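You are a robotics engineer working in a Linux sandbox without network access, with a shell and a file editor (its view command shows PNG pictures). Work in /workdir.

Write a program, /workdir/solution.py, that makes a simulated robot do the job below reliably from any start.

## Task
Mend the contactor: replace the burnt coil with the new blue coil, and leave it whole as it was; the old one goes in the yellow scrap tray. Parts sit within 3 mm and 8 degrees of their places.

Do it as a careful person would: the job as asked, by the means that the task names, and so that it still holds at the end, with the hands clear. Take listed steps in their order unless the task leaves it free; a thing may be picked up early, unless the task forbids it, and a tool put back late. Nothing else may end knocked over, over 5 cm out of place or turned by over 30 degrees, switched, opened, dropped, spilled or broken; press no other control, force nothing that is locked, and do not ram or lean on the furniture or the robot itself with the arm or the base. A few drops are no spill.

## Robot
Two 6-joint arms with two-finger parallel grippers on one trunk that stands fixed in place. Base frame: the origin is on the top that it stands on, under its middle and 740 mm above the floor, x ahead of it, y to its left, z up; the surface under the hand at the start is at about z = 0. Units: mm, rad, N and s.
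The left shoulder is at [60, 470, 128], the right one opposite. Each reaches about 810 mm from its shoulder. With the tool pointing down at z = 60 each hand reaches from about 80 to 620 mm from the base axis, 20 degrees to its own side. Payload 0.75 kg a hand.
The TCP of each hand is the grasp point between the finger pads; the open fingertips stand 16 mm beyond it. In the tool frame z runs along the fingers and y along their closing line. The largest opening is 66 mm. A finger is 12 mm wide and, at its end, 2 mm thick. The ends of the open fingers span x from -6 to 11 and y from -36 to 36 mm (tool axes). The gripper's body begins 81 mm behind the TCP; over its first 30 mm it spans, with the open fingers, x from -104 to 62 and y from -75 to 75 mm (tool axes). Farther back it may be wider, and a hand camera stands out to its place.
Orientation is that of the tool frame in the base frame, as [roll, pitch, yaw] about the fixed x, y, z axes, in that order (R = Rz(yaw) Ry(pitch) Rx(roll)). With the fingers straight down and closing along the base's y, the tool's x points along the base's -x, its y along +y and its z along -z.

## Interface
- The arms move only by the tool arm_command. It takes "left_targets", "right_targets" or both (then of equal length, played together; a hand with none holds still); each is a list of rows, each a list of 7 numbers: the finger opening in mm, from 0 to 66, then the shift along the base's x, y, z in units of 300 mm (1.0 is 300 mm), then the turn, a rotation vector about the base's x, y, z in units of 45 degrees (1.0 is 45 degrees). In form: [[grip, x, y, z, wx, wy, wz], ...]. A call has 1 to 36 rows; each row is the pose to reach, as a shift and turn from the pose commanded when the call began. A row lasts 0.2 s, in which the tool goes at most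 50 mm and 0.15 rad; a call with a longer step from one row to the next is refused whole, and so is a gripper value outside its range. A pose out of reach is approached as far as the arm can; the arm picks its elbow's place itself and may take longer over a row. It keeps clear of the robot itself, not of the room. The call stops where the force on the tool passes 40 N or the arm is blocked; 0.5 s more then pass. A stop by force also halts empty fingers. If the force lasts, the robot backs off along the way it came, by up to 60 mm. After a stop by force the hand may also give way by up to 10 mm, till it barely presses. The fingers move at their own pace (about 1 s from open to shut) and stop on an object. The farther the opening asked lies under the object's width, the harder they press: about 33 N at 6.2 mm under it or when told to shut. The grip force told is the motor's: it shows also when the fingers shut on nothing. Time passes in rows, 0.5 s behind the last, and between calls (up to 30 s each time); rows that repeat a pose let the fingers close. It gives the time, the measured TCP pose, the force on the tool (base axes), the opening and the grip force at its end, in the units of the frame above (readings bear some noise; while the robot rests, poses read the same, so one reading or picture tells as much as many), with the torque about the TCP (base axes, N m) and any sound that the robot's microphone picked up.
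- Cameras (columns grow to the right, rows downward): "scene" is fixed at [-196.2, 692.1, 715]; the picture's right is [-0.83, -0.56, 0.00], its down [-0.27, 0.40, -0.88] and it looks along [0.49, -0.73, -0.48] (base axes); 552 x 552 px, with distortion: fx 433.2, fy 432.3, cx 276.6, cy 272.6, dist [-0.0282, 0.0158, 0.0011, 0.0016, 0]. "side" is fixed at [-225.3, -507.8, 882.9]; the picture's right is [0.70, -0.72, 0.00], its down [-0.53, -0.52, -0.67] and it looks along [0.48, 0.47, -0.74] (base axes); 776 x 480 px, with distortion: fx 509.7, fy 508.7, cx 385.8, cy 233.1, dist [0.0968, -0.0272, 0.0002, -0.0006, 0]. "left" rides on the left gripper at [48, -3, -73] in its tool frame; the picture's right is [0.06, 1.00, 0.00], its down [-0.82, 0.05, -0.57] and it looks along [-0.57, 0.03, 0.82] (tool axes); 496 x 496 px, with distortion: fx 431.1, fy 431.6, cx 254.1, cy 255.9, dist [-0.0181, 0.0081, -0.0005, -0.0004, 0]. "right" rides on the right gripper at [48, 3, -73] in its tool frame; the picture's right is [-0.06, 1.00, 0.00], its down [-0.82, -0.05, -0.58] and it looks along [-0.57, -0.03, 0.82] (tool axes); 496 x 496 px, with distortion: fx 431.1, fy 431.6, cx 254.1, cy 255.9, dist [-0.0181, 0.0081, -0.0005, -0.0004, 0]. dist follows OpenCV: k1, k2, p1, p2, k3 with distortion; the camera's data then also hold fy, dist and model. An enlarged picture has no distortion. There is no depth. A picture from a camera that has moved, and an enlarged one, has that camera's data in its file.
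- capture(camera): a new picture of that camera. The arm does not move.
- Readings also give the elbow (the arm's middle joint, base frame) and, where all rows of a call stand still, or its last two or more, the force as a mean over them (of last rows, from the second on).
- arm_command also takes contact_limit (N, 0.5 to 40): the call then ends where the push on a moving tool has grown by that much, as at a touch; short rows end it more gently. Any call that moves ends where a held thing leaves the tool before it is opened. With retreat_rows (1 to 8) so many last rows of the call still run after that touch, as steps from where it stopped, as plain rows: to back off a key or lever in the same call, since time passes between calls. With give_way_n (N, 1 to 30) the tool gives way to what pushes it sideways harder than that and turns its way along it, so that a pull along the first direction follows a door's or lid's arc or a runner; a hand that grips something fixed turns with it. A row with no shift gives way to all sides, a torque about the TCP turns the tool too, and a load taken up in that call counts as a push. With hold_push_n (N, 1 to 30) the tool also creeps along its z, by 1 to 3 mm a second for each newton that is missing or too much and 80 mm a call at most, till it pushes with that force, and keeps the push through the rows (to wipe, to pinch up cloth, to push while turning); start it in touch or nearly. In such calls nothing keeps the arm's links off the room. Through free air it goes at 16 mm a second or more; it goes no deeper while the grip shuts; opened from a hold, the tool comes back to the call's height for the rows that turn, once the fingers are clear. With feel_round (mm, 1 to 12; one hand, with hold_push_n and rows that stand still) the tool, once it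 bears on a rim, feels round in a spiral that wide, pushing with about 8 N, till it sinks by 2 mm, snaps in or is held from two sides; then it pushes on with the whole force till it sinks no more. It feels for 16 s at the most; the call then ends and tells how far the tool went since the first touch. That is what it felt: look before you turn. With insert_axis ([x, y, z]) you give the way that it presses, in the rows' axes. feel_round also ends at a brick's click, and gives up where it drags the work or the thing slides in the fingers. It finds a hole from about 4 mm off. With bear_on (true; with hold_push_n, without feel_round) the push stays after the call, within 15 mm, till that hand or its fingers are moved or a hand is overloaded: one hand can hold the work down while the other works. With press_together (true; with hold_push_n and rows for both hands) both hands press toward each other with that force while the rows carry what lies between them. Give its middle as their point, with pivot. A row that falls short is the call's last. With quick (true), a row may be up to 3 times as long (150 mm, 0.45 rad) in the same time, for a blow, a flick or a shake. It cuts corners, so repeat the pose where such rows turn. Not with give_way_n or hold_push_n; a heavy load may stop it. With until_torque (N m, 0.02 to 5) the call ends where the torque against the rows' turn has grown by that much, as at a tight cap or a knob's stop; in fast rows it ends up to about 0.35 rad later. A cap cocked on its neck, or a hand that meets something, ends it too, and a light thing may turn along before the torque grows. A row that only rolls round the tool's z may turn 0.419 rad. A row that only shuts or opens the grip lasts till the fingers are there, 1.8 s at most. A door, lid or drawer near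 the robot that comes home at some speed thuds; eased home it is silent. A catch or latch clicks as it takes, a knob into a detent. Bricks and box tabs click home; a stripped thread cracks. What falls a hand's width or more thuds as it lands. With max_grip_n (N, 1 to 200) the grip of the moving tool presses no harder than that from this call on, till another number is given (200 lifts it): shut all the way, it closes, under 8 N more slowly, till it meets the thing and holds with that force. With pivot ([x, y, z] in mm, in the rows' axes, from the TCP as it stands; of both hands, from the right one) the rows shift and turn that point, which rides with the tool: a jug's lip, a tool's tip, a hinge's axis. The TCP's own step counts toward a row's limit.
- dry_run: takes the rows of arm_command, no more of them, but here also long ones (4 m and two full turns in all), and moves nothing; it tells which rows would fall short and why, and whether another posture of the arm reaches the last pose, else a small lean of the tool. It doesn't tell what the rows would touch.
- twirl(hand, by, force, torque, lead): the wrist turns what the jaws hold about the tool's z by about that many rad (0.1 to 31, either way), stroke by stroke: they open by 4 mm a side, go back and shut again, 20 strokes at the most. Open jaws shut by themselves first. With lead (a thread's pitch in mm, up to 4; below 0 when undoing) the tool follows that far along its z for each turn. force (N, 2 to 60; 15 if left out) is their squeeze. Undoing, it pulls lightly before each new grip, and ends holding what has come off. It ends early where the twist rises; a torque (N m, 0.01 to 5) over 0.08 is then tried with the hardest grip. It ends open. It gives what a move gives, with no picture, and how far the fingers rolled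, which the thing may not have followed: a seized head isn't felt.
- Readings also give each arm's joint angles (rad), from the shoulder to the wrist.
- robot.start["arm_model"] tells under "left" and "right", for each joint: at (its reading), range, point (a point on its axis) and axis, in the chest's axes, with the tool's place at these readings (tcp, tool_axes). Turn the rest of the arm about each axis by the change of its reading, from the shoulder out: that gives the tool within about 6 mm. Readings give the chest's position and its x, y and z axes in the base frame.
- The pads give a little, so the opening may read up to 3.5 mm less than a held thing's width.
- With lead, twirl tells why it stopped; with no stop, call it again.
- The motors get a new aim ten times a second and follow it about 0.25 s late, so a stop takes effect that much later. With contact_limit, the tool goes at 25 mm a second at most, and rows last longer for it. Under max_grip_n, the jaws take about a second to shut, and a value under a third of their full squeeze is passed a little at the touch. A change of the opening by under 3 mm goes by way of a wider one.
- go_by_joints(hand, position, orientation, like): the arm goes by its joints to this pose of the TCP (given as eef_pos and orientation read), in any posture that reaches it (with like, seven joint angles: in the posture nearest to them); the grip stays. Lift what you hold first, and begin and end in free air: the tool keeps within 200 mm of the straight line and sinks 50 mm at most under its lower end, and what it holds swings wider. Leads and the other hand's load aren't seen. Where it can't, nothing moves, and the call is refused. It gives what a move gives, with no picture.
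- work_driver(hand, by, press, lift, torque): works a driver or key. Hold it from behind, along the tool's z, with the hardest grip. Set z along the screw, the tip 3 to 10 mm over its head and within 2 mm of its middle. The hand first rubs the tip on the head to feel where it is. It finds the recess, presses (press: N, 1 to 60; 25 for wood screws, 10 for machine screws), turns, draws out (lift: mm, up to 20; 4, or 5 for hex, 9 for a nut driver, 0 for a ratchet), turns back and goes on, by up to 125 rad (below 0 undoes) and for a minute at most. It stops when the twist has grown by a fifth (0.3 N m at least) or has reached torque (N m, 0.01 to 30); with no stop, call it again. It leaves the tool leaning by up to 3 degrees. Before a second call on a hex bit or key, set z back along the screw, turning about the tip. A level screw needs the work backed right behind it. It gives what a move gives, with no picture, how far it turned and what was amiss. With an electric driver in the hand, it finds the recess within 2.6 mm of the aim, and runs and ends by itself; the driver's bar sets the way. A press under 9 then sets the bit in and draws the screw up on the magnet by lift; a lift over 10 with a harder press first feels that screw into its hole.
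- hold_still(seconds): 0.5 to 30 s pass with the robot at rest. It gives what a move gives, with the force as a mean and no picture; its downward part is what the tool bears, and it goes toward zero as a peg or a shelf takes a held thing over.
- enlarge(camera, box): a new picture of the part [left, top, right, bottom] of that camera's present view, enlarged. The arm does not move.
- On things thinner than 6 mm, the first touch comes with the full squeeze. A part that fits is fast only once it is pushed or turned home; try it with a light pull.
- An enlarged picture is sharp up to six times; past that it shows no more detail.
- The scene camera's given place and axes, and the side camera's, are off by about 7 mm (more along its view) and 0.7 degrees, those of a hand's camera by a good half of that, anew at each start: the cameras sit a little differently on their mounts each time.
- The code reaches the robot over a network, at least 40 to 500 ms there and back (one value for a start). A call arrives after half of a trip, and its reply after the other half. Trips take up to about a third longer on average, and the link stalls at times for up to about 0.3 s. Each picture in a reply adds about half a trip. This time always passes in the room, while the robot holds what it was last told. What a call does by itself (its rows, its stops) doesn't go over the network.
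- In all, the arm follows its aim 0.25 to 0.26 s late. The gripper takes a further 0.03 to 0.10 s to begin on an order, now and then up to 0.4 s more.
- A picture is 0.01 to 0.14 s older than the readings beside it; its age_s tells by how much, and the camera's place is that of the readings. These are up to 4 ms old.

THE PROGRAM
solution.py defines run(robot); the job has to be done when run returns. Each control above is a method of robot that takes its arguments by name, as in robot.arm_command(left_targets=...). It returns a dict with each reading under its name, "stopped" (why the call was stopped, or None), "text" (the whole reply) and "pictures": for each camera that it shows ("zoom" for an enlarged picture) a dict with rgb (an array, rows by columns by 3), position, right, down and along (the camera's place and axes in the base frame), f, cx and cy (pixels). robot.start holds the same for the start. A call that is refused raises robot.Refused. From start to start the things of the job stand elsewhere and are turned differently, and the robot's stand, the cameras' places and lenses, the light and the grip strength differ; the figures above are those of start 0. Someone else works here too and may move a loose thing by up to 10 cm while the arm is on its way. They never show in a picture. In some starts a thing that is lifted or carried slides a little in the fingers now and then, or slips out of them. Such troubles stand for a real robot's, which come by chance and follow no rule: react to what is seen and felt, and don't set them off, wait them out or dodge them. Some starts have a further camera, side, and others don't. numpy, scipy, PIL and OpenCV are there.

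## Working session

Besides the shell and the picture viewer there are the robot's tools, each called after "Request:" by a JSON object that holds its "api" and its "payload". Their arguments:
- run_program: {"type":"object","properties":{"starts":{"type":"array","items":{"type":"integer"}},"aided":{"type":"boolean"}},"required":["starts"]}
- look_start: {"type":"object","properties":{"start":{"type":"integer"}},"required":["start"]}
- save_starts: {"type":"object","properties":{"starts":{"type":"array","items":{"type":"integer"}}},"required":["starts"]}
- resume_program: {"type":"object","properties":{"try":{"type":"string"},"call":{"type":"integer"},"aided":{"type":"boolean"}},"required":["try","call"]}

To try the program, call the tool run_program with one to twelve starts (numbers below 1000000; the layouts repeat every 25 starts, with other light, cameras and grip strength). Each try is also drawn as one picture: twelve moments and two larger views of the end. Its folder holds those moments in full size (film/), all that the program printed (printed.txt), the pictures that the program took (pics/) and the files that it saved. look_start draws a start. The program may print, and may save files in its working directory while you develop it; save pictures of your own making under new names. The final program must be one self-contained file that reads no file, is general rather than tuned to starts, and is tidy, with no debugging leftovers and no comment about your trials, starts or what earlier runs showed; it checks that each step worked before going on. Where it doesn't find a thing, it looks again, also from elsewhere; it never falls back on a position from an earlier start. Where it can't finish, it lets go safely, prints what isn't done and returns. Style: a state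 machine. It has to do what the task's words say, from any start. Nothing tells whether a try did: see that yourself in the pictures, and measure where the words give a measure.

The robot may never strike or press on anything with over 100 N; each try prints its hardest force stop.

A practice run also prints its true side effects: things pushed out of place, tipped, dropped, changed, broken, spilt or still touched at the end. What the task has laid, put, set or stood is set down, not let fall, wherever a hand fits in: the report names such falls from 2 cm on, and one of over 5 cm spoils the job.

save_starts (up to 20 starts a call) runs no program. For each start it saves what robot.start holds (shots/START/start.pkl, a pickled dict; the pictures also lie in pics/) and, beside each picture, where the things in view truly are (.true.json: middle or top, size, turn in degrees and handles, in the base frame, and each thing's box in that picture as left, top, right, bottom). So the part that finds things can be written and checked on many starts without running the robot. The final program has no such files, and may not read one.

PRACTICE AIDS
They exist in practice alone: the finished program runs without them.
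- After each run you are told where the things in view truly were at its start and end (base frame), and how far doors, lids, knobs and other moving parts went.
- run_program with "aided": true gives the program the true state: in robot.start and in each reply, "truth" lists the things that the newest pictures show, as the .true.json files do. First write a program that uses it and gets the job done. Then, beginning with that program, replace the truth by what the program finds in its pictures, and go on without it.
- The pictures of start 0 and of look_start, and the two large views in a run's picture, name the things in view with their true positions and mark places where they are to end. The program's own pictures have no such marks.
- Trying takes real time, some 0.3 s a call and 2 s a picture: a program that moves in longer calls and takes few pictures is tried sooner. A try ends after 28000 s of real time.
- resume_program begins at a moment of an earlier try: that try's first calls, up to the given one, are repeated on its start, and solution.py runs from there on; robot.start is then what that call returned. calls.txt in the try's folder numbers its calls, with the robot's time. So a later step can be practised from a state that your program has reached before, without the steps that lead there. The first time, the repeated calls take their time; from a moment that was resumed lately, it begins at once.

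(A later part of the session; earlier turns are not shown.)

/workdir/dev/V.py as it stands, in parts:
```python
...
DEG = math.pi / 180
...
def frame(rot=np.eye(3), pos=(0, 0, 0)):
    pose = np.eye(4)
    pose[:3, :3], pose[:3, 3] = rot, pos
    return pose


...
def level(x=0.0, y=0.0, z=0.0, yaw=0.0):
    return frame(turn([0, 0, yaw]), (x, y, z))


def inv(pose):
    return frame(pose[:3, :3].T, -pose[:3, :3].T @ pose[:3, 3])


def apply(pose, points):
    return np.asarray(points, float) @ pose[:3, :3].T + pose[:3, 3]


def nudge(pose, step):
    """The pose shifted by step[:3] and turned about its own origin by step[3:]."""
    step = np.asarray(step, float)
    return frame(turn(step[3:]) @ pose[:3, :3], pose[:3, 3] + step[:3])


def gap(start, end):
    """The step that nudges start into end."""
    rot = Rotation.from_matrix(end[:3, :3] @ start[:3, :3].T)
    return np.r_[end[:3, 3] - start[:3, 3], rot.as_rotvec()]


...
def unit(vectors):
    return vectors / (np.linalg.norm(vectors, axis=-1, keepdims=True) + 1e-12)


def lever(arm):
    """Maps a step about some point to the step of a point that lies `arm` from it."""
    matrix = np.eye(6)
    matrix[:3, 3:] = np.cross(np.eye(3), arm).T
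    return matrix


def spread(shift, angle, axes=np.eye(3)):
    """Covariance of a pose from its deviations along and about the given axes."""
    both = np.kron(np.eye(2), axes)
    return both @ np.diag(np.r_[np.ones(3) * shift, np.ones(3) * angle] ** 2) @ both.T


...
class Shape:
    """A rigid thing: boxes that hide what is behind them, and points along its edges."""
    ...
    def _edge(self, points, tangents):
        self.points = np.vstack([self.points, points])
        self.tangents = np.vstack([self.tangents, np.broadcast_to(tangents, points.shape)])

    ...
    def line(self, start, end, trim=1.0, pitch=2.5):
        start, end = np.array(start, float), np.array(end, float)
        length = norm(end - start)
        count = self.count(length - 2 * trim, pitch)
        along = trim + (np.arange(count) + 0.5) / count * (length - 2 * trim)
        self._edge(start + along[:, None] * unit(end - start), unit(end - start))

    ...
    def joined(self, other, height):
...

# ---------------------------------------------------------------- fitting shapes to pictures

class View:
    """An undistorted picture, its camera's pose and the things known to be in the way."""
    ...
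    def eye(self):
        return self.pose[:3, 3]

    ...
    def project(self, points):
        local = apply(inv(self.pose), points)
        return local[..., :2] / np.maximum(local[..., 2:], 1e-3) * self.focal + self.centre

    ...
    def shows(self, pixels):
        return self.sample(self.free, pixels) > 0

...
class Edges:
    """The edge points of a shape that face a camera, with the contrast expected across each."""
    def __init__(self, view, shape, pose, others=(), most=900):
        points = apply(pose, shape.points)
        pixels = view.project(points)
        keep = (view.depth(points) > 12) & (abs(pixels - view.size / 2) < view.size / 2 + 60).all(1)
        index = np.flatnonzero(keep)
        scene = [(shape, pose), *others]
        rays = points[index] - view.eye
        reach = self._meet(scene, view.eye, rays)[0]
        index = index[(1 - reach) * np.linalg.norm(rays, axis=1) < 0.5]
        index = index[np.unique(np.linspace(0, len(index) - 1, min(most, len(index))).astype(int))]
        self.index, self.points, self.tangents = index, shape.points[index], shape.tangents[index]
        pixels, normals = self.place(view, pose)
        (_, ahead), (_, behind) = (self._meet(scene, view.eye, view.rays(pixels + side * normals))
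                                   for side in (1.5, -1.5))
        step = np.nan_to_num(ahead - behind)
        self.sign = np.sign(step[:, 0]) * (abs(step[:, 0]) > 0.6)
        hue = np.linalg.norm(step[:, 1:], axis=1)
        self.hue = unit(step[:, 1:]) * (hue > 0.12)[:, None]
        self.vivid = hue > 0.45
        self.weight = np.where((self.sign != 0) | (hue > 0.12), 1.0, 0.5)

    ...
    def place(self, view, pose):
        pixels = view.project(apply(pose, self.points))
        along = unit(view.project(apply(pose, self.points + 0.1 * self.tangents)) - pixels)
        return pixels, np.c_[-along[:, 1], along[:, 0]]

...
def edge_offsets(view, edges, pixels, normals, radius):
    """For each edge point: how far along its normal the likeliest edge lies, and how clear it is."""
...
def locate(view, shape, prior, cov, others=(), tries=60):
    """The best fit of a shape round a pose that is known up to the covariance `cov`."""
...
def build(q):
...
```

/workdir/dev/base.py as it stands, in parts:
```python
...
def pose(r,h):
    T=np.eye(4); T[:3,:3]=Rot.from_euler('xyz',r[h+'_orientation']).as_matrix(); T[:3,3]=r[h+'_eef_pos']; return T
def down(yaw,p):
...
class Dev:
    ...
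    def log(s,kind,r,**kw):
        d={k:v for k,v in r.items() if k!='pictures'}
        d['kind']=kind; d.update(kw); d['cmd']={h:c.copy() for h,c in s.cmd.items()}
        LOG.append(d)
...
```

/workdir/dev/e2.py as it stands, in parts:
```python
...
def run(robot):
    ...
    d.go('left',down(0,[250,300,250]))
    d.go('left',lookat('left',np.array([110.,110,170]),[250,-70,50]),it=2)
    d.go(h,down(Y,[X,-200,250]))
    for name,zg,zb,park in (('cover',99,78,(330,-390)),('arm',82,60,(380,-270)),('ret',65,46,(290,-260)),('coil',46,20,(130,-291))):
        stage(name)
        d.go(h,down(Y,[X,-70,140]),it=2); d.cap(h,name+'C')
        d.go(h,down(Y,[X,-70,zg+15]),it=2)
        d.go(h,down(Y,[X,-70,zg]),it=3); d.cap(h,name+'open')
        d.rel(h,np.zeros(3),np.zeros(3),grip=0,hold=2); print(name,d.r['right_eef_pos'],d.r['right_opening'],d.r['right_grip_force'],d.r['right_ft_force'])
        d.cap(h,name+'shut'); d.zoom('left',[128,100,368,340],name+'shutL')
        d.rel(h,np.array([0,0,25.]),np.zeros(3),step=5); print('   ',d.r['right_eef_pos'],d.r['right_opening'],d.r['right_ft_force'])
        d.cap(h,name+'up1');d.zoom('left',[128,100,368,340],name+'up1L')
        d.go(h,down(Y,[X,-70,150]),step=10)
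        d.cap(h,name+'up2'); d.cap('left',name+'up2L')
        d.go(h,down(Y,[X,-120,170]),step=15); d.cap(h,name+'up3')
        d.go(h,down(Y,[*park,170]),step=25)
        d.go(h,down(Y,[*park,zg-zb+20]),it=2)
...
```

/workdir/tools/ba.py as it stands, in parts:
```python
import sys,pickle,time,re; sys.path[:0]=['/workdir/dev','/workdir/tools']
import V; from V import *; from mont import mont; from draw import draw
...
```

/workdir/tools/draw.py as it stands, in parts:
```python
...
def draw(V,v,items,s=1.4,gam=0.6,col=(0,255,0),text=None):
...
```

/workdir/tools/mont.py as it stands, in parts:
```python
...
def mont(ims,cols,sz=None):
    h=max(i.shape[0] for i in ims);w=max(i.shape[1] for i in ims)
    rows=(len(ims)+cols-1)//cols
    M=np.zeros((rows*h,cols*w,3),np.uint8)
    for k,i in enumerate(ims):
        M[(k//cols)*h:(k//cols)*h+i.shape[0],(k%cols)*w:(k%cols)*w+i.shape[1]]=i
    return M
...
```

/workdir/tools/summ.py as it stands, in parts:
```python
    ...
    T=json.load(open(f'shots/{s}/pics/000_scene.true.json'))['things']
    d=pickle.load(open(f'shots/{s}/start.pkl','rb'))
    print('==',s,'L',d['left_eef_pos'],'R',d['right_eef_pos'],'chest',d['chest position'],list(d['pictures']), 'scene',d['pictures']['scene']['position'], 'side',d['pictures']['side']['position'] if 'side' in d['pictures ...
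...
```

View /workdir/view/a.png

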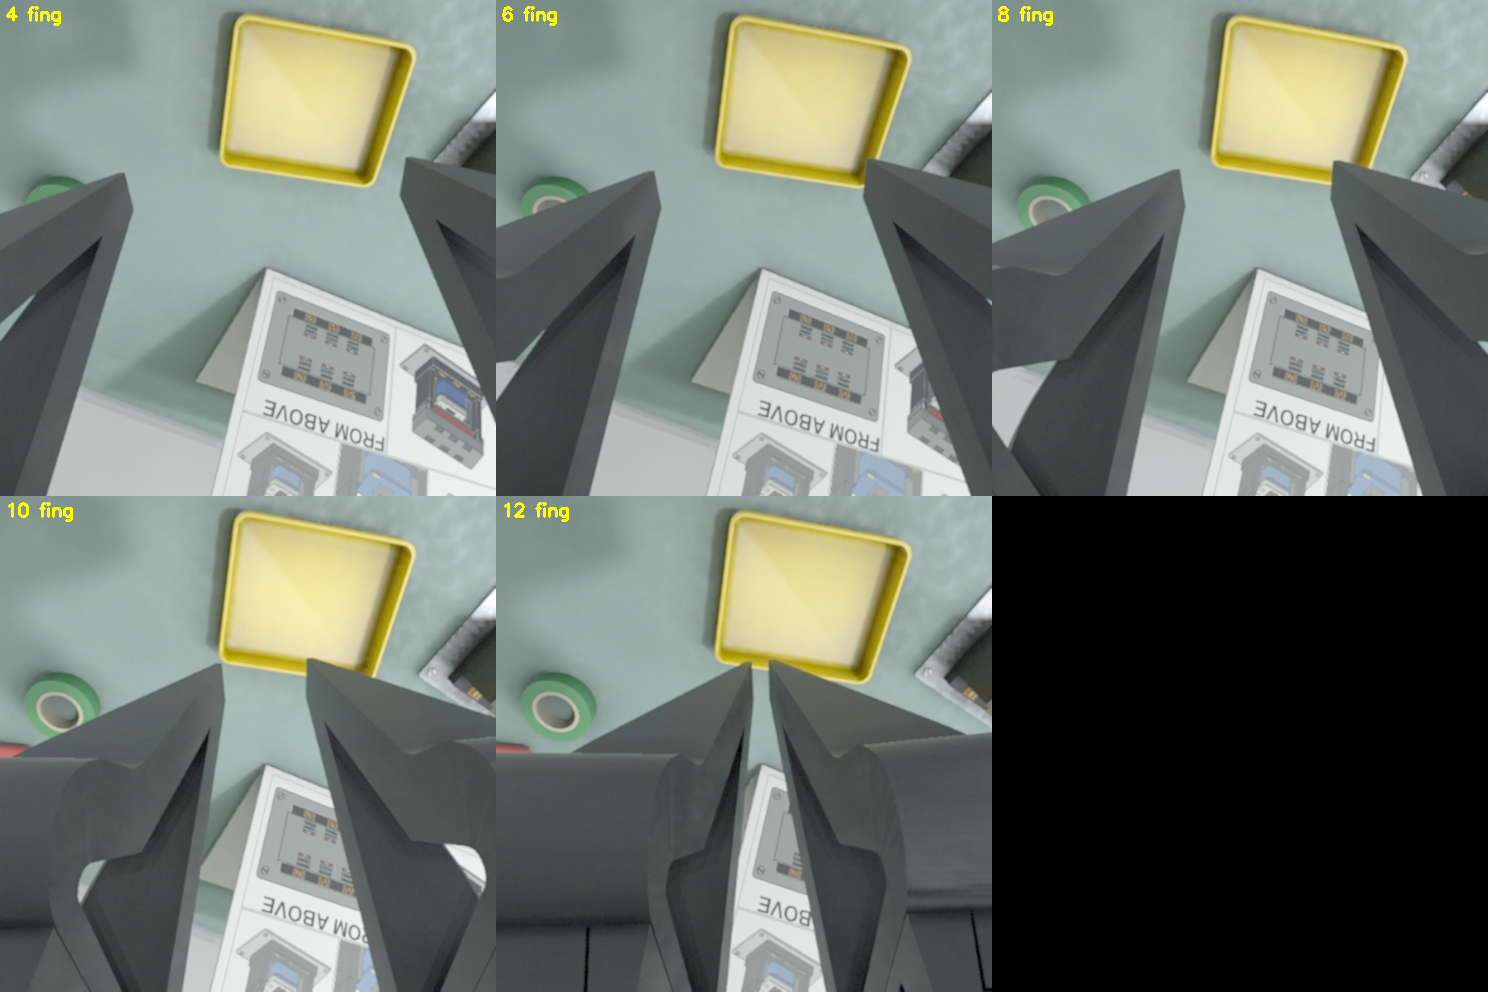

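```bash
cd /workdir; python3 - <<'E'
s=open('dev/vis.py').read()
s=s.replace("""        scene = [(shape, pose), *others]
""","""        scene = [item for item in ((shape, pose), *others) if len(item[0].boxes)]
""")
s=s.replace("""        step = np.nan_to_num(ahead - behind)
""","""        step = np.nan_to_num(ahead - behind) if len(shape.boxes) else np.tile([1.0, 0, 0], (len(index), 1))
""")
open('dev/vis.py','w').write(s)
E
cat src/a_geom.py dev/vis.py dev/par.py > dev/V.py; cat > tools/fing.py <<'E'
import sys,pickle,time,re; sys.path[:0]=['/workdir/dev','/workdir/tools']
import V; from V import *; from mont import mont; from draw import draw
from scipy.optimize import least_squares
np.set_printoptions(precision=2,suppress=True,linewidth=200)
def pose(r,h): return frame(Rotation.from_euler('xyz',r[h+'_orientation']).as_matrix(),r[h+'_eef_pos'])
L=pickle.load(open('runs/007_start20/log.pkl','rb'))
D={4:[[(124,173),(133,208),(47,496),(0,217)],[(406,157),(400,193),(496,407),(496,172)]],
8:[[(188,170),(193,205),(130,496),(0,243)],[(342,161),(339,196),(454,496),(496,210)]],
12:[[(254,166),(257,199),(230,496),(76,256)],[(274,164),(273,198),(325,496),(473,238)]]}
def pts(x,w,g):
    A=np.array([x[0],x[1],16]);B=np.array([x[2],x[3],x[4]]);I=np.array([x[5],x[6],-50]);O=np.array([x[7],x[8],-15])
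    return [(p+[0,w/2,0])*[1,g,1] for p in (A,B,I,O)]
vs={i:View(L[i]['pic']) for i in D}
def res(x):
    r=[]
    for i in D:
        v=vs[i];T=pose(L[i],'right')@nudge(np.eye(4),x[9:15]); w=L[i]['right_opening']
        for g,o in zip((-1,1),D[i]):
            A,B,I,O=[v.project(apply(T,p)) for p in pts(x,w,g)]; o=np.array(o,float)
            cr=lambda a,b:a[0]*b[1]-a[1]*b[0]
            r+=[*(A-o[0]),*(B-o[1]),cr(unit(I-B),o[2]-B),cr(unit(O-A),o[3]-A)]
    return np.r_[r,x[9:12]/4,x[12:15]/.007]
s=least_squares(res,[5,0,-5,0,16,-15,0,15,10,0,0,0,0,0,0]); x=s.x; print(x,np.sqrt(np.mean(s.fun**2)))
print(inv(pose(L[4],'right'))@vs[4].pose)
def shape(x,w):
    m=Shape()
    for g in (-1,1):
        A,B,I,O=pts(x,w,g); ch=[O,A,B,I]
        if g>0: ch=ch[::-1]
        for a,b,n in zip(ch,ch[1:],(30,12,30)):
            t=np.linspace(.06,.94,n) if n==12 else np.linspace(.02,.98,n); m._edge(a+t[:,None]*(b-a),unit(b-a)*SG)
    return m
SG=-1
obs=[]
for s in range(25):
    d=pickle.load(open(f'shots/{s}/start.pkl','rb'))
    for h in ('left','right'): obs.append([[(View(d['pictures'][h]),pose(d,h),d[h+'_opening'])],None,(s,h)])
for s in (14,20,7,1):
    L=pickle.load(open(f'runs/007_start{s}/log.pkl','rb'))
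    obs.append([[(View(l['pic']),pose(l,'right'),l['right_opening']) for l in L if l.get('tag')=='fing'],None,(s,'R')])
x=x[:9]
for o in obs:
    v,T,w=o[0][0]; lv=lever(T[:3,3]-v.eye); cov=lv@spread(4,.5*DEG)@lv.T
    f=locate(v,shape(x,w),T,cov); o[1]=gap(np.eye(4),inv(T)@f.pose); o.append(f.support)
print(np.array([o[3] for o in obs]))
good=[o for o in obs if o[3]>0.5]
for rad in (5,3,2,2):
    C=[]
    for k,o in enumerate(good):
        for v,T,w in o[0]:
            P=T@nudge(np.eye(4),o[1]); e=Edges(v,shape(x,w),P); px,nr=e.place(v,P); off,st=edge_offsets(v,e,px,nr,rad)
            C.append((k,v,T,w,e.index,px+off[:,None]*nr,nr,np.sqrt(st*v.shows(px)/(1+(off/rad*2)**2))))
    def rk(x,d,k):
        r=[((v.project(apply(T@nudge(np.eye(4),d),shape(x,w).points[ix]))-q)*n).sum(1)*wt for kk,v,T,w,ix,q,n,wt in C if kk==k]
        v,T,w=good[k][0][0]; E=inv(T)@v.pose; c=gap(E,inv(nudge(np.eye(4),d))@E)
        return np.r_[np.concatenate(r),c[:3]/2.5*1.5,c[3:]/.005*1.5]
    H=np.eye(9)*1e-4;g=np.zeros(9);keep=[]
    for k,o in enumerate(good):
        r=rk(x,o[1],k); Jx=np.array([(rk(x+e*1e-3,o[1],k)-r)/1e-3 for e in np.eye(9)]).T; J=np.array([(rk(x,o[1]+e*1e-5,k)-r)/1e-5 for e in np.eye(6)]).T
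        A=np.linalg.inv(J.T@J);B=Jx.T@J; H+=Jx.T@Jx-B@A@B.T; g+=-(Jx.T@r-B@A@J.T@r); keep.append((A,B,J.T@r))
    dx=np.linalg.solve(H,g); x=x+dx
    for o,(A,B,jr) in zip(good,keep): o[1]=o[1]-A@(jr+B.T@dx)
    print(x,np.sqrt(np.mean(r**2)))
cs=[]
for o in good:
    v,T,w=o[0][0]; E=inv(T)@v.pose; c=gap(E,inv(nudge(np.eye(4),o[1]))@E); cs.append(np.r_[E[:3,:3].T@c[:3],c[3:]/DEG])
    if o[2][0] in (14,20,7,1,0) : print(o[2],o[1][:3],o[1][3:]/DEG)
cs=np.array(cs); print(cs.mean(0),cs.std(0),abs(cs).max(0))
cv2.imwrite('view/a.png',mont([draw(V,v,[(shape(x,w),T@nudge(np.eye(4),o[1]))],1) for o in (good[3],good[-2]) for v,T,w in o[0]],3))
E
python3 tools/fing.py
```

```text
[  7.24   0.22  -2.12   0.01  16.24 -22.23   6.26  13.47  14.51  -0.     3.02   6.6    0.01  -0.     0.  ] 3.254901299076485
[[ -0.06  -0.82  -0.58  48.56]
 [  1.    -0.05  -0.03   2.96]
 [ -0.    -0.58   0.82 -72.5 ]
 [  0.     0.     0.     1.  ]]
[0.6  0.52 0.5  0.62 0.52 0.54 0.54 0.63 0.58 0.59 0.57 0.57 0.58 0.58 0.58 0.57 0.59 0.64 0.66 0.52 0.62 0.56 0.57 0.71 0.56 0.52 0.6  0.57 0.62 0.61 0.57 0.61 0.6  0.59 0.59 0.68 0.58 0.64 0.6
 0.59 0.58 0.58 0.6  0.59 0.41 0.57 0.53 0.62 0.65 0.55 0.58 0.58 0.64 0.57]
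[  8.99   0.12  -0.76  -0.09  15.8  -24.3    6.96  14.8   15.36] 1.1141580610554502
[  9.17   0.1   -0.9   -0.06  15.71 -25.03   6.93  14.98  15.29] 0.6300428409730315
[  9.26   0.09  -0.93  -0.03  15.77 -25.03   6.8   14.99  15.43] 0.5142679428493042
[  9.28   0.09  -0.92  -0.03  15.78 -24.98   6.74  14.98  15.54] 0.5114515916376953
(0, 'left') [-0.01 -3.95  0.14] [0.06 0.05 0.2 ]
(0, 'right') [-1.93  2.06  0.13] [-0.21 -0.01  0.17]
(1, 'left') [ 2.92 -1.18 -4.52] [ 0.25 -0.13 -0.22]
(1, 'right') [-0.46 -2.51  4.92] [-0.42 -0.05  0.27]
(7, 'left') [-0.14  4.65 -4.24] [-0.05  0.19 -0.04]
(7, 'right') [ 0.76  2.57 -0.15] [ 0.05  0.05 -0.15]
(14, 'left') [ 2.55 -2.44 -0.64] [-0.17 -0.06  0.35]
(14, 'right') [1.8  4.48 1.55] [ 0.05  0.27 -0.18]
(20, 'left') [-1.72 -0.84 -3.31] [-0.08  0.25  0.39]
(20, 'right') [-1.36  2.58  6.37] [-0.07 -0.    0.12]
(14, 'R') [1.77 4.45 1.69] [ 0.01  0.52 -0.4 ]
(20, 'R') [-1.25  2.82  5.89] [ 0.02 -0.    0.22]
(7, 'R') [ 0.94  2.69 -0.4 ] [-0.11  0.21 -0.28]
(1, 'R') [-0.31 -2.72  4.96] [-0.29 -0.18  0.32]
[-0.19  0.42 -0.57 -0.03 -0.01 -0.02] [2.61 2.23 3.92 0.18 0.14 0.3 ] [6.12 5.66 9.57 0.5  0.52 0.88]
```

```bash
cd /workdir; cat > tools/kin.py <<'E'
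import sys,pickle,time,re; sys.path[:0]=['/workdir/dev','/workdir/tools']
import V; from V import *; from mont import mont; from draw import draw
np.set_printoptions(precision=2,suppress=True,linewidth=200)
def pose(r,h): return frame(Rotation.from_euler('xyz',r[h+'_orientation']).as_matrix(),r[h+'_eef_pos'])
P=pickle.load(open('dev/P.pkl','rb')); M=build(P)
SEAT=dict(frame=0,coil=20,ret=46,arm=60,cover=78); m=M['frame']
for k in list(SEAT)[1:]: m=m.joined(M[k],SEAT[k])
def fing(w):
    s=Shape()
    for g in (-1,1):
        ch=[(np.array(p)+[0,w/2,0])*[1,g,1] for p in ((15,15.5,-15),(9.3,.1,16),(-.9,0,15.8),(-25,6.7,-50))]
        if g<0: ch=ch[::-1]
        for a,b in zip(ch,ch[1:]): s.line(a,b,0.6,1)
    return s
out={}
for s in (14,20,7,1):
    L=pickle.load(open(f'runs/007_start{s}/log.pkl','rb')); d=pickle.load(open(f'shots/{s}/start.pkl','rb'))
    C=L[0]['C']; W=level(C[0],C[1],0,-np.pi/2); E={}
    for h in ('right','left'):
        v=View(d['pictures'][h]); T=pose(d,h); lv=lever(T[:3,3]-v.eye)
        f=locate(v,fing(66),T,lv@spread(4,.25*DEG)@lv.T); E[h]=inv(f.pose)@v.pose; print(s,h,f.support,f.count,gap(np.eye(4),inv(T)@f.pose)[:3])
    out[s]=[]
    for l in L:
        if l.get('tag')!='kin': continue
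        h=l['cam']; v=View(l['pic']); T=pose(l,h); v.pose=T@E[h]
        lv=lever(W[:3,3]-v.eye); f=locate(v,m,W,lv@spread(7,2.5*DEG)@lv.T)
        true=W@inv(f.pose)@T; g=gap(T,true)
        print(h[0],T[:3,3].round(),g[:3],g[3:]/DEG,round(f.support,2),f.count)
        out[s].append(dict(h=h,read=T,true=true,q=np.array(l[h+'_joint angles']),cov=f.cov,W=W,sup=f.support,F=l[h+'_ft_force'],am=d['arm_model'][h],cmd=l['cmd'][h]))
pickle.dump(out,open('dev/kin.pkl','wb'))
E
python3 tools/kin.py | awk 'NR<=54'
```

```text
14 right 0.9938650306748467 163 [1.82 4.5  1.49]
14 left 0.966542865138456 166 [ 2.55 -2.45 -0.62]
r [ 249. -147.  237.] [ 4.79 -0.77 -2.06] [-1.52 -1.45 -0.11] 0.96 565
r [ 254. -111.  180.] [ 4.51 -1.54 -3.03] [-1.34 -1.42  0.18] 0.89 515
r [ 248. -100.  144.] [ 4.5  -1.48 -2.94] [-1.32 -1.46  0.36] 0.94 421
r [ 249. -116.  162.] [ 4.2  -1.52 -2.32] [-1.56 -1.43  0.23] 0.91 502
r [ 230. -108.  178.] [ 4.82 -1.03 -1.91] [-1.49 -1.9   0.23] 0.9 690
r [206. -86. 185.] [ 5.61 -1.37 -2.18] [-1.37 -2.04  0.04] 0.9 680
r [ 271. -108.  176.] [ 4.15 -1.6  -2.09] [-1.69 -1.05  0.2 ] 0.9 719
r [ 253. -150.  167.] [ 2.64 -1.82 -4.17] [-1.63 -1.08  0.49] 0.9 519
r [248. -82. 186.] [ 5.48 -0.05 -1.39] [-1.72 -1.95 -0.23] 0.96 417
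r [ 287. -114.  166.] [ 2.24 -1.25 -2.98] [-1.77 -1.02  0.17] 0.94 744
r [ 215. -110.  175.] [ 6.13 -0.75 -0.96] [-1.02 -1.92  0.32] 0.93 701
r [ 250. -119.  180.] [ 3.59 -0.28 -2.33] [-1.43 -1.08  0.17] 0.96 502
r [ 263. -119.  180.] [ 4.75 -0.93 -2.34] [-1.45 -1.34  0.22] 0.94 538
r [ 251. -116.  176.] [ 4.15 -1.92 -2.54] [-1.48 -1.46  0.23] 0.95 503
r [ 236. -117.  177.] [ 4.34 -1.46 -2.57] [-1.47 -1.6   0.19] 0.94 528
r [ 249. -121.  180.] [ 4.61 -0.81 -2.16] [-1.38 -1.49  0.22] 0.96 506
r [ 250. -106.  180.] [ 4.31 -1.03 -2.77] [-1.35 -1.54  0.2 ] 0.96 461
r [ 251. -118.  175.] [ 4.18 -1.57 -2.74] [-1.45 -1.46  0.23] 0.96 504
r [ 252. -133.  176.] [ 4.23 -1.71 -2.71] [-1.5  -1.45  0.2 ] 0.95 514
r [ 251. -122.  179.] [ 4.41 -1.1  -2.65] [-1.55 -1.51  0.14] 0.96 505
l [254.   6. 237.] [-4.51 -7.5   1.71] [-2.64  1.14  6.47] 0.94 557
l [249. -32. 171.] [-4.39 -6.98  0.24] [-2.88  1.43  6.72] 0.95 440
l [221. -38. 168.] [-5.14 -6.56  0.78] [-2.83  1.21  6.82] 0.9 721
l [251.  13. 164.] [-2.07 -5.31  2.89] [-2.72  4.52  7.2 ] 0.66 509
20 right 0.9945945945945946 185 [-1.25  2.57  6.09]
20 left 0.9818181818181818 165 [-1.68 -0.85 -3.49]
r [ 248. -197.  241.] [ 2.9  -1.3  -1.03] [-1.41  0.19  1.33] 0.95 601
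r [ 251. -163.  178.] [ 2.23 -1.73 -1.56] [-1.3   0.01  1.47] 0.88 499
r [ 249. -149.  147.] [ 2.64 -1.96 -1.46] [-1.33  0.09  1.54] 0.92 430
r [ 248. -164.  164.] [ 2.63 -2.11 -0.38] [-1.33  0.    1.48] 0.91 503
r [ 230. -158.  178.] [ 2.99 -1.8  -0.8 ] [-1.4  -0.13  1.32] 0.88 696
r [ 209. -137.  181.] [ 3.75 -2.42 -0.73] [-1.19 -0.12  1.49] 0.9 703
r [ 269. -156.  176.] [ 2.57 -2.38 -0.67] [-1.4   0.2   1.44] 0.85 717
r [ 252. -201.  169.] [ 1.32 -1.43 -1.92] [-1.44  0.04  1.65] 0.88 535
r [ 248. -133.  184.] [ 3.24 -1.43 -0.  ] [-1.63  0.12  1.25] 0.95 422
r [ 287. -163.  167.] [ 0.92 -1.95 -0.8 ] [-0.86  0.41  1.44] 0.88 745
r [ 214. -163.  173.] [ 4.17 -2.   -0.66] [-1.66 -0.48  1.23] 0.88 738
r [ 251. -168.  179.] [ 2.01 -1.13 -0.99] [-1.45  0.19  1.41] 0.9 507
r [ 264. -167.  180.] [ 2.43 -2.03 -0.76] [-1.39  0.16  1.37] 0.91 544
r [ 253. -166.  176.] [ 2.3  -2.12 -1.07] [-1.41 -0.01  1.35] 0.88 506
r [ 236. -165.  177.] [ 2.65 -2.38 -0.86] [-1.38  0.    1.39] 0.9 529
r [ 249. -167.  181.] [ 2.34 -1.95 -0.86] [-1.35  0.04  1.4 ] 0.89 507
r [ 250. -153.  180.] [ 2.73 -1.77 -1.25] [-1.11 -0.    1.41] 0.89 463
r [ 251. -163.  177.] [ 2.53 -2.32 -1.01] [-1.36 -0.03  1.47] 0.88 506
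r [ 253. -179.  178.] [ 2.2  -2.25 -1.22] [-1.34  0.03  1.36] 0.9 516
r [ 251. -168.  181.] [ 2.81 -1.7  -1.27] [-1.37 -0.02  1.4 ] 0.88 507
l [248. -12. 239.] [-3.63 -9.28  5.45] [-3.26 -0.72  0.68] 0.96 582
l [248. -20. 229.] [-3.54 -8.95  0.98] [-2.22 -0.36  0.7 ] 0.95 577
l [246. -25. 223.] [-3.61 -9.26  0.46] [-2.13 -0.3   0.66] 0.95 558
l [250. -37. 156.] [-4.51 -7.5   1.07] [-2.3  -0.15  1.01] 0.93 507
7 right 0.964624071266593 164 [0.54 2.57 0.32]
7 left 0.971632764425153 153 [-0.02  4.63 -4.47]
```

```bash
cd /workdir && ls -la . dev src tools runs && cat src/a_geom.py
```

```text
.:
total 44
drwxr-xr-x 10 agent agent 4096 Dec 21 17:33 .
drwxr-xr-x 22 root  root  4096 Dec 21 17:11 ..
drwxr-xr-x  2 agent agent 4096 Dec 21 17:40 dev
drwxr-xr-x  2 agent agent 4096 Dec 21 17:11 pics
drwxr-xr-x 10 agent agent 4096 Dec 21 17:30 runs
drwxr-xr-x 27 agent agent 4096 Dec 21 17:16 shots
-rw-r--r--  1 agent agent 3776 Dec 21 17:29 solution.py
drwxr-xr-x  2 agent agent 4096 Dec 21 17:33 src
drwxr-xr-x  3 agent agent 4096 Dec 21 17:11 start0
drwxr-xr-x  2 agent agent 4096 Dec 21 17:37 tools
drwxr-xr-x  2 agent agent 4096 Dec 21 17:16 view

dev:
total 176
drwxr-xr-x  2 agent agent   4096 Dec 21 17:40 .
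drwxr-xr-x 10 agent agent   4096 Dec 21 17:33 ..
-rw-r--r--  1 agent agent   1592 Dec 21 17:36 P.pkl
-rw-r--r--  1 agent agent  19840 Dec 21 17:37 V.py
-rw-r--r--  1 agent agent   2300 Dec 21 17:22 base.py
-rw-r--r--  1 agent agent    804 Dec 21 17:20 e1.py
-rw-r--r--  1 agent agent   2664 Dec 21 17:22 e2.py
-rw-r--r--  1 agent agent   1476 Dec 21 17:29 e3.py
-rw-r--r--  1 agent agent 100695 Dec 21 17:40 kin.pkl
-rw-r--r--  1 agent agent   2603 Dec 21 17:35 par.py
-rw-r--r--  1 agent agent   7420 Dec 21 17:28 v0.py
-rw-r--r--  1 agent agent  15262 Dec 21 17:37 vis.py

runs:
total 40
drwxr-xr-x 10 agent agent 4096 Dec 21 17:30 .
drwxr-xr-x 10 agent agent 4096 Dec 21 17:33 ..
drwxr-xr-x  4 agent agent 4096 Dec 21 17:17 003_start5
drwxr-xr-x  4 agent agent 4096 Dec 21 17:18 004_start0
drwxr-xr-x  4 agent agent 4096 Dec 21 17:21 005_start0
drwxr-xr-x  4 agent agent 4096 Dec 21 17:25 006_start0
drwxr-xr-x  4 agent agent 4096 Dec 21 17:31 007_start1
drwxr-xr-x  4 agent agent 4096 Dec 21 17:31 007_start14
drwxr-xr-x  4 agent agent 4096 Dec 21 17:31 007_start20
drwxr-xr-x  4 agent agent 4096 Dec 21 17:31 007_start7

src:
total 12
drwxr-xr-x  2 agent agent 4096 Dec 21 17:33 .
drwxr-xr-x 10 agent agent 4096 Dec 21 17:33 ..
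-rw-r--r--  1 agent agent 1975 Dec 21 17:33 a_geom.py

tools:
total 52
drwxr-xr-x  2 agent agent 4096 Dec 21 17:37 .
drwxr-xr-x 10 agent agent 4096 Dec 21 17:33 ..
-rw-r--r--  1 agent agent 3490 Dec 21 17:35 ba.py
-rw-r--r--  1 agent agent  809 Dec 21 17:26 crop.py
-rw-r--r--  1 agent agent  760 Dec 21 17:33 draw.py
-rw-r--r--  1 agent agent 3884 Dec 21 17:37 fing.py
-rw-r--r--  1 agent agent 1707 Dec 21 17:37 kin.py
-rw-r--r--  1 agent agent  282 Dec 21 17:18 m2.py
-rw-r--r--  1 agent agent  728 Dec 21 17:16 mont.py
-rw-r--r--  1 agent agent  692 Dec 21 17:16 summ.py
-rw-r--r--  1 agent agent  985 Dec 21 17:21 t1.py
-rw-r--r--  1 agent agent  874 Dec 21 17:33 t2.py
-rw-r--r--  1 agent agent  515 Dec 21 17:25 tags.py
import math

import cv2
import numpy as np
from scipy.spatial.transform import Rotation

DEG = math.pi / 180


# ---------------------------------------------------------------- geometry (mm, rad)

def frame(rot=np.eye(3), pos=(0, 0, 0)):
    pose = np.eye(4)
    pose[:3, :3], pose[:3, 3] = rot, pos
    return pose


def turn(vector):
    return Rotation.from_rotvec(vector).as_matrix()


def level(x=0.0, y=0.0, z=0.0, yaw=0.0):
    return frame(turn([0, 0, yaw]), (x, y, z))


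def inv(pose):
    return frame(pose[:3, :3].T, -pose[:3, :3].T @ pose[:3, 3])


def apply(pose, points):
    return np.asarray(points, float) @ pose[:3, :3].T + pose[:3, 3]


def nudge(pose, step):
    """The pose shifted by step[:3] and turned about its own origin by step[3:]."""
    step = np.asarray(step, float)
    return frame(turn(step[3:]) @ pose[:3, :3], pose[:3, 3] + step[:3])


def gap(start, end):
    """The step that nudges start into end."""
    rot = Rotation.from_matrix(end[:3, :3] @ start[:3, :3].T)
    return np.r_[end[:3, 3] - start[:3, 3], rot.as_rotvec()]


def raised(pose, height):
    return nudge(pose, [0, 0, height, 0, 0, 0])


def yaw_of(pose):
    return math.atan2(pose[1, 0], pose[0, 0])


def tilt_of(pose):
    return math.acos(np.clip(pose[2, 2], -1, 1))


def wrap(angle, period=2 * math.pi):
    return (angle + period / 2) % period - period / 2


def norm(vector):
    return float(np.linalg.norm(vector))


def unit(vectors):
    return vectors / (np.linalg.norm(vectors, axis=-1, keepdims=True) + 1e-12)


def lever(arm):
    """Maps a step about some point to the step of a point that lies `arm` from it."""
    matrix = np.eye(6)
    matrix[:3, 3:] = np.cross(np.eye(3), arm).T
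    return matrix


def spread(shift, angle, axes=np.eye(3)):
    """Covariance of a pose from its deviations along and about the given axes."""
    both = np.kron(np.eye(2), axes)
    return both @ np.diag(np.r_[np.ones(3) * shift, np.ones(3) * angle] ** 2) @ both.T
```

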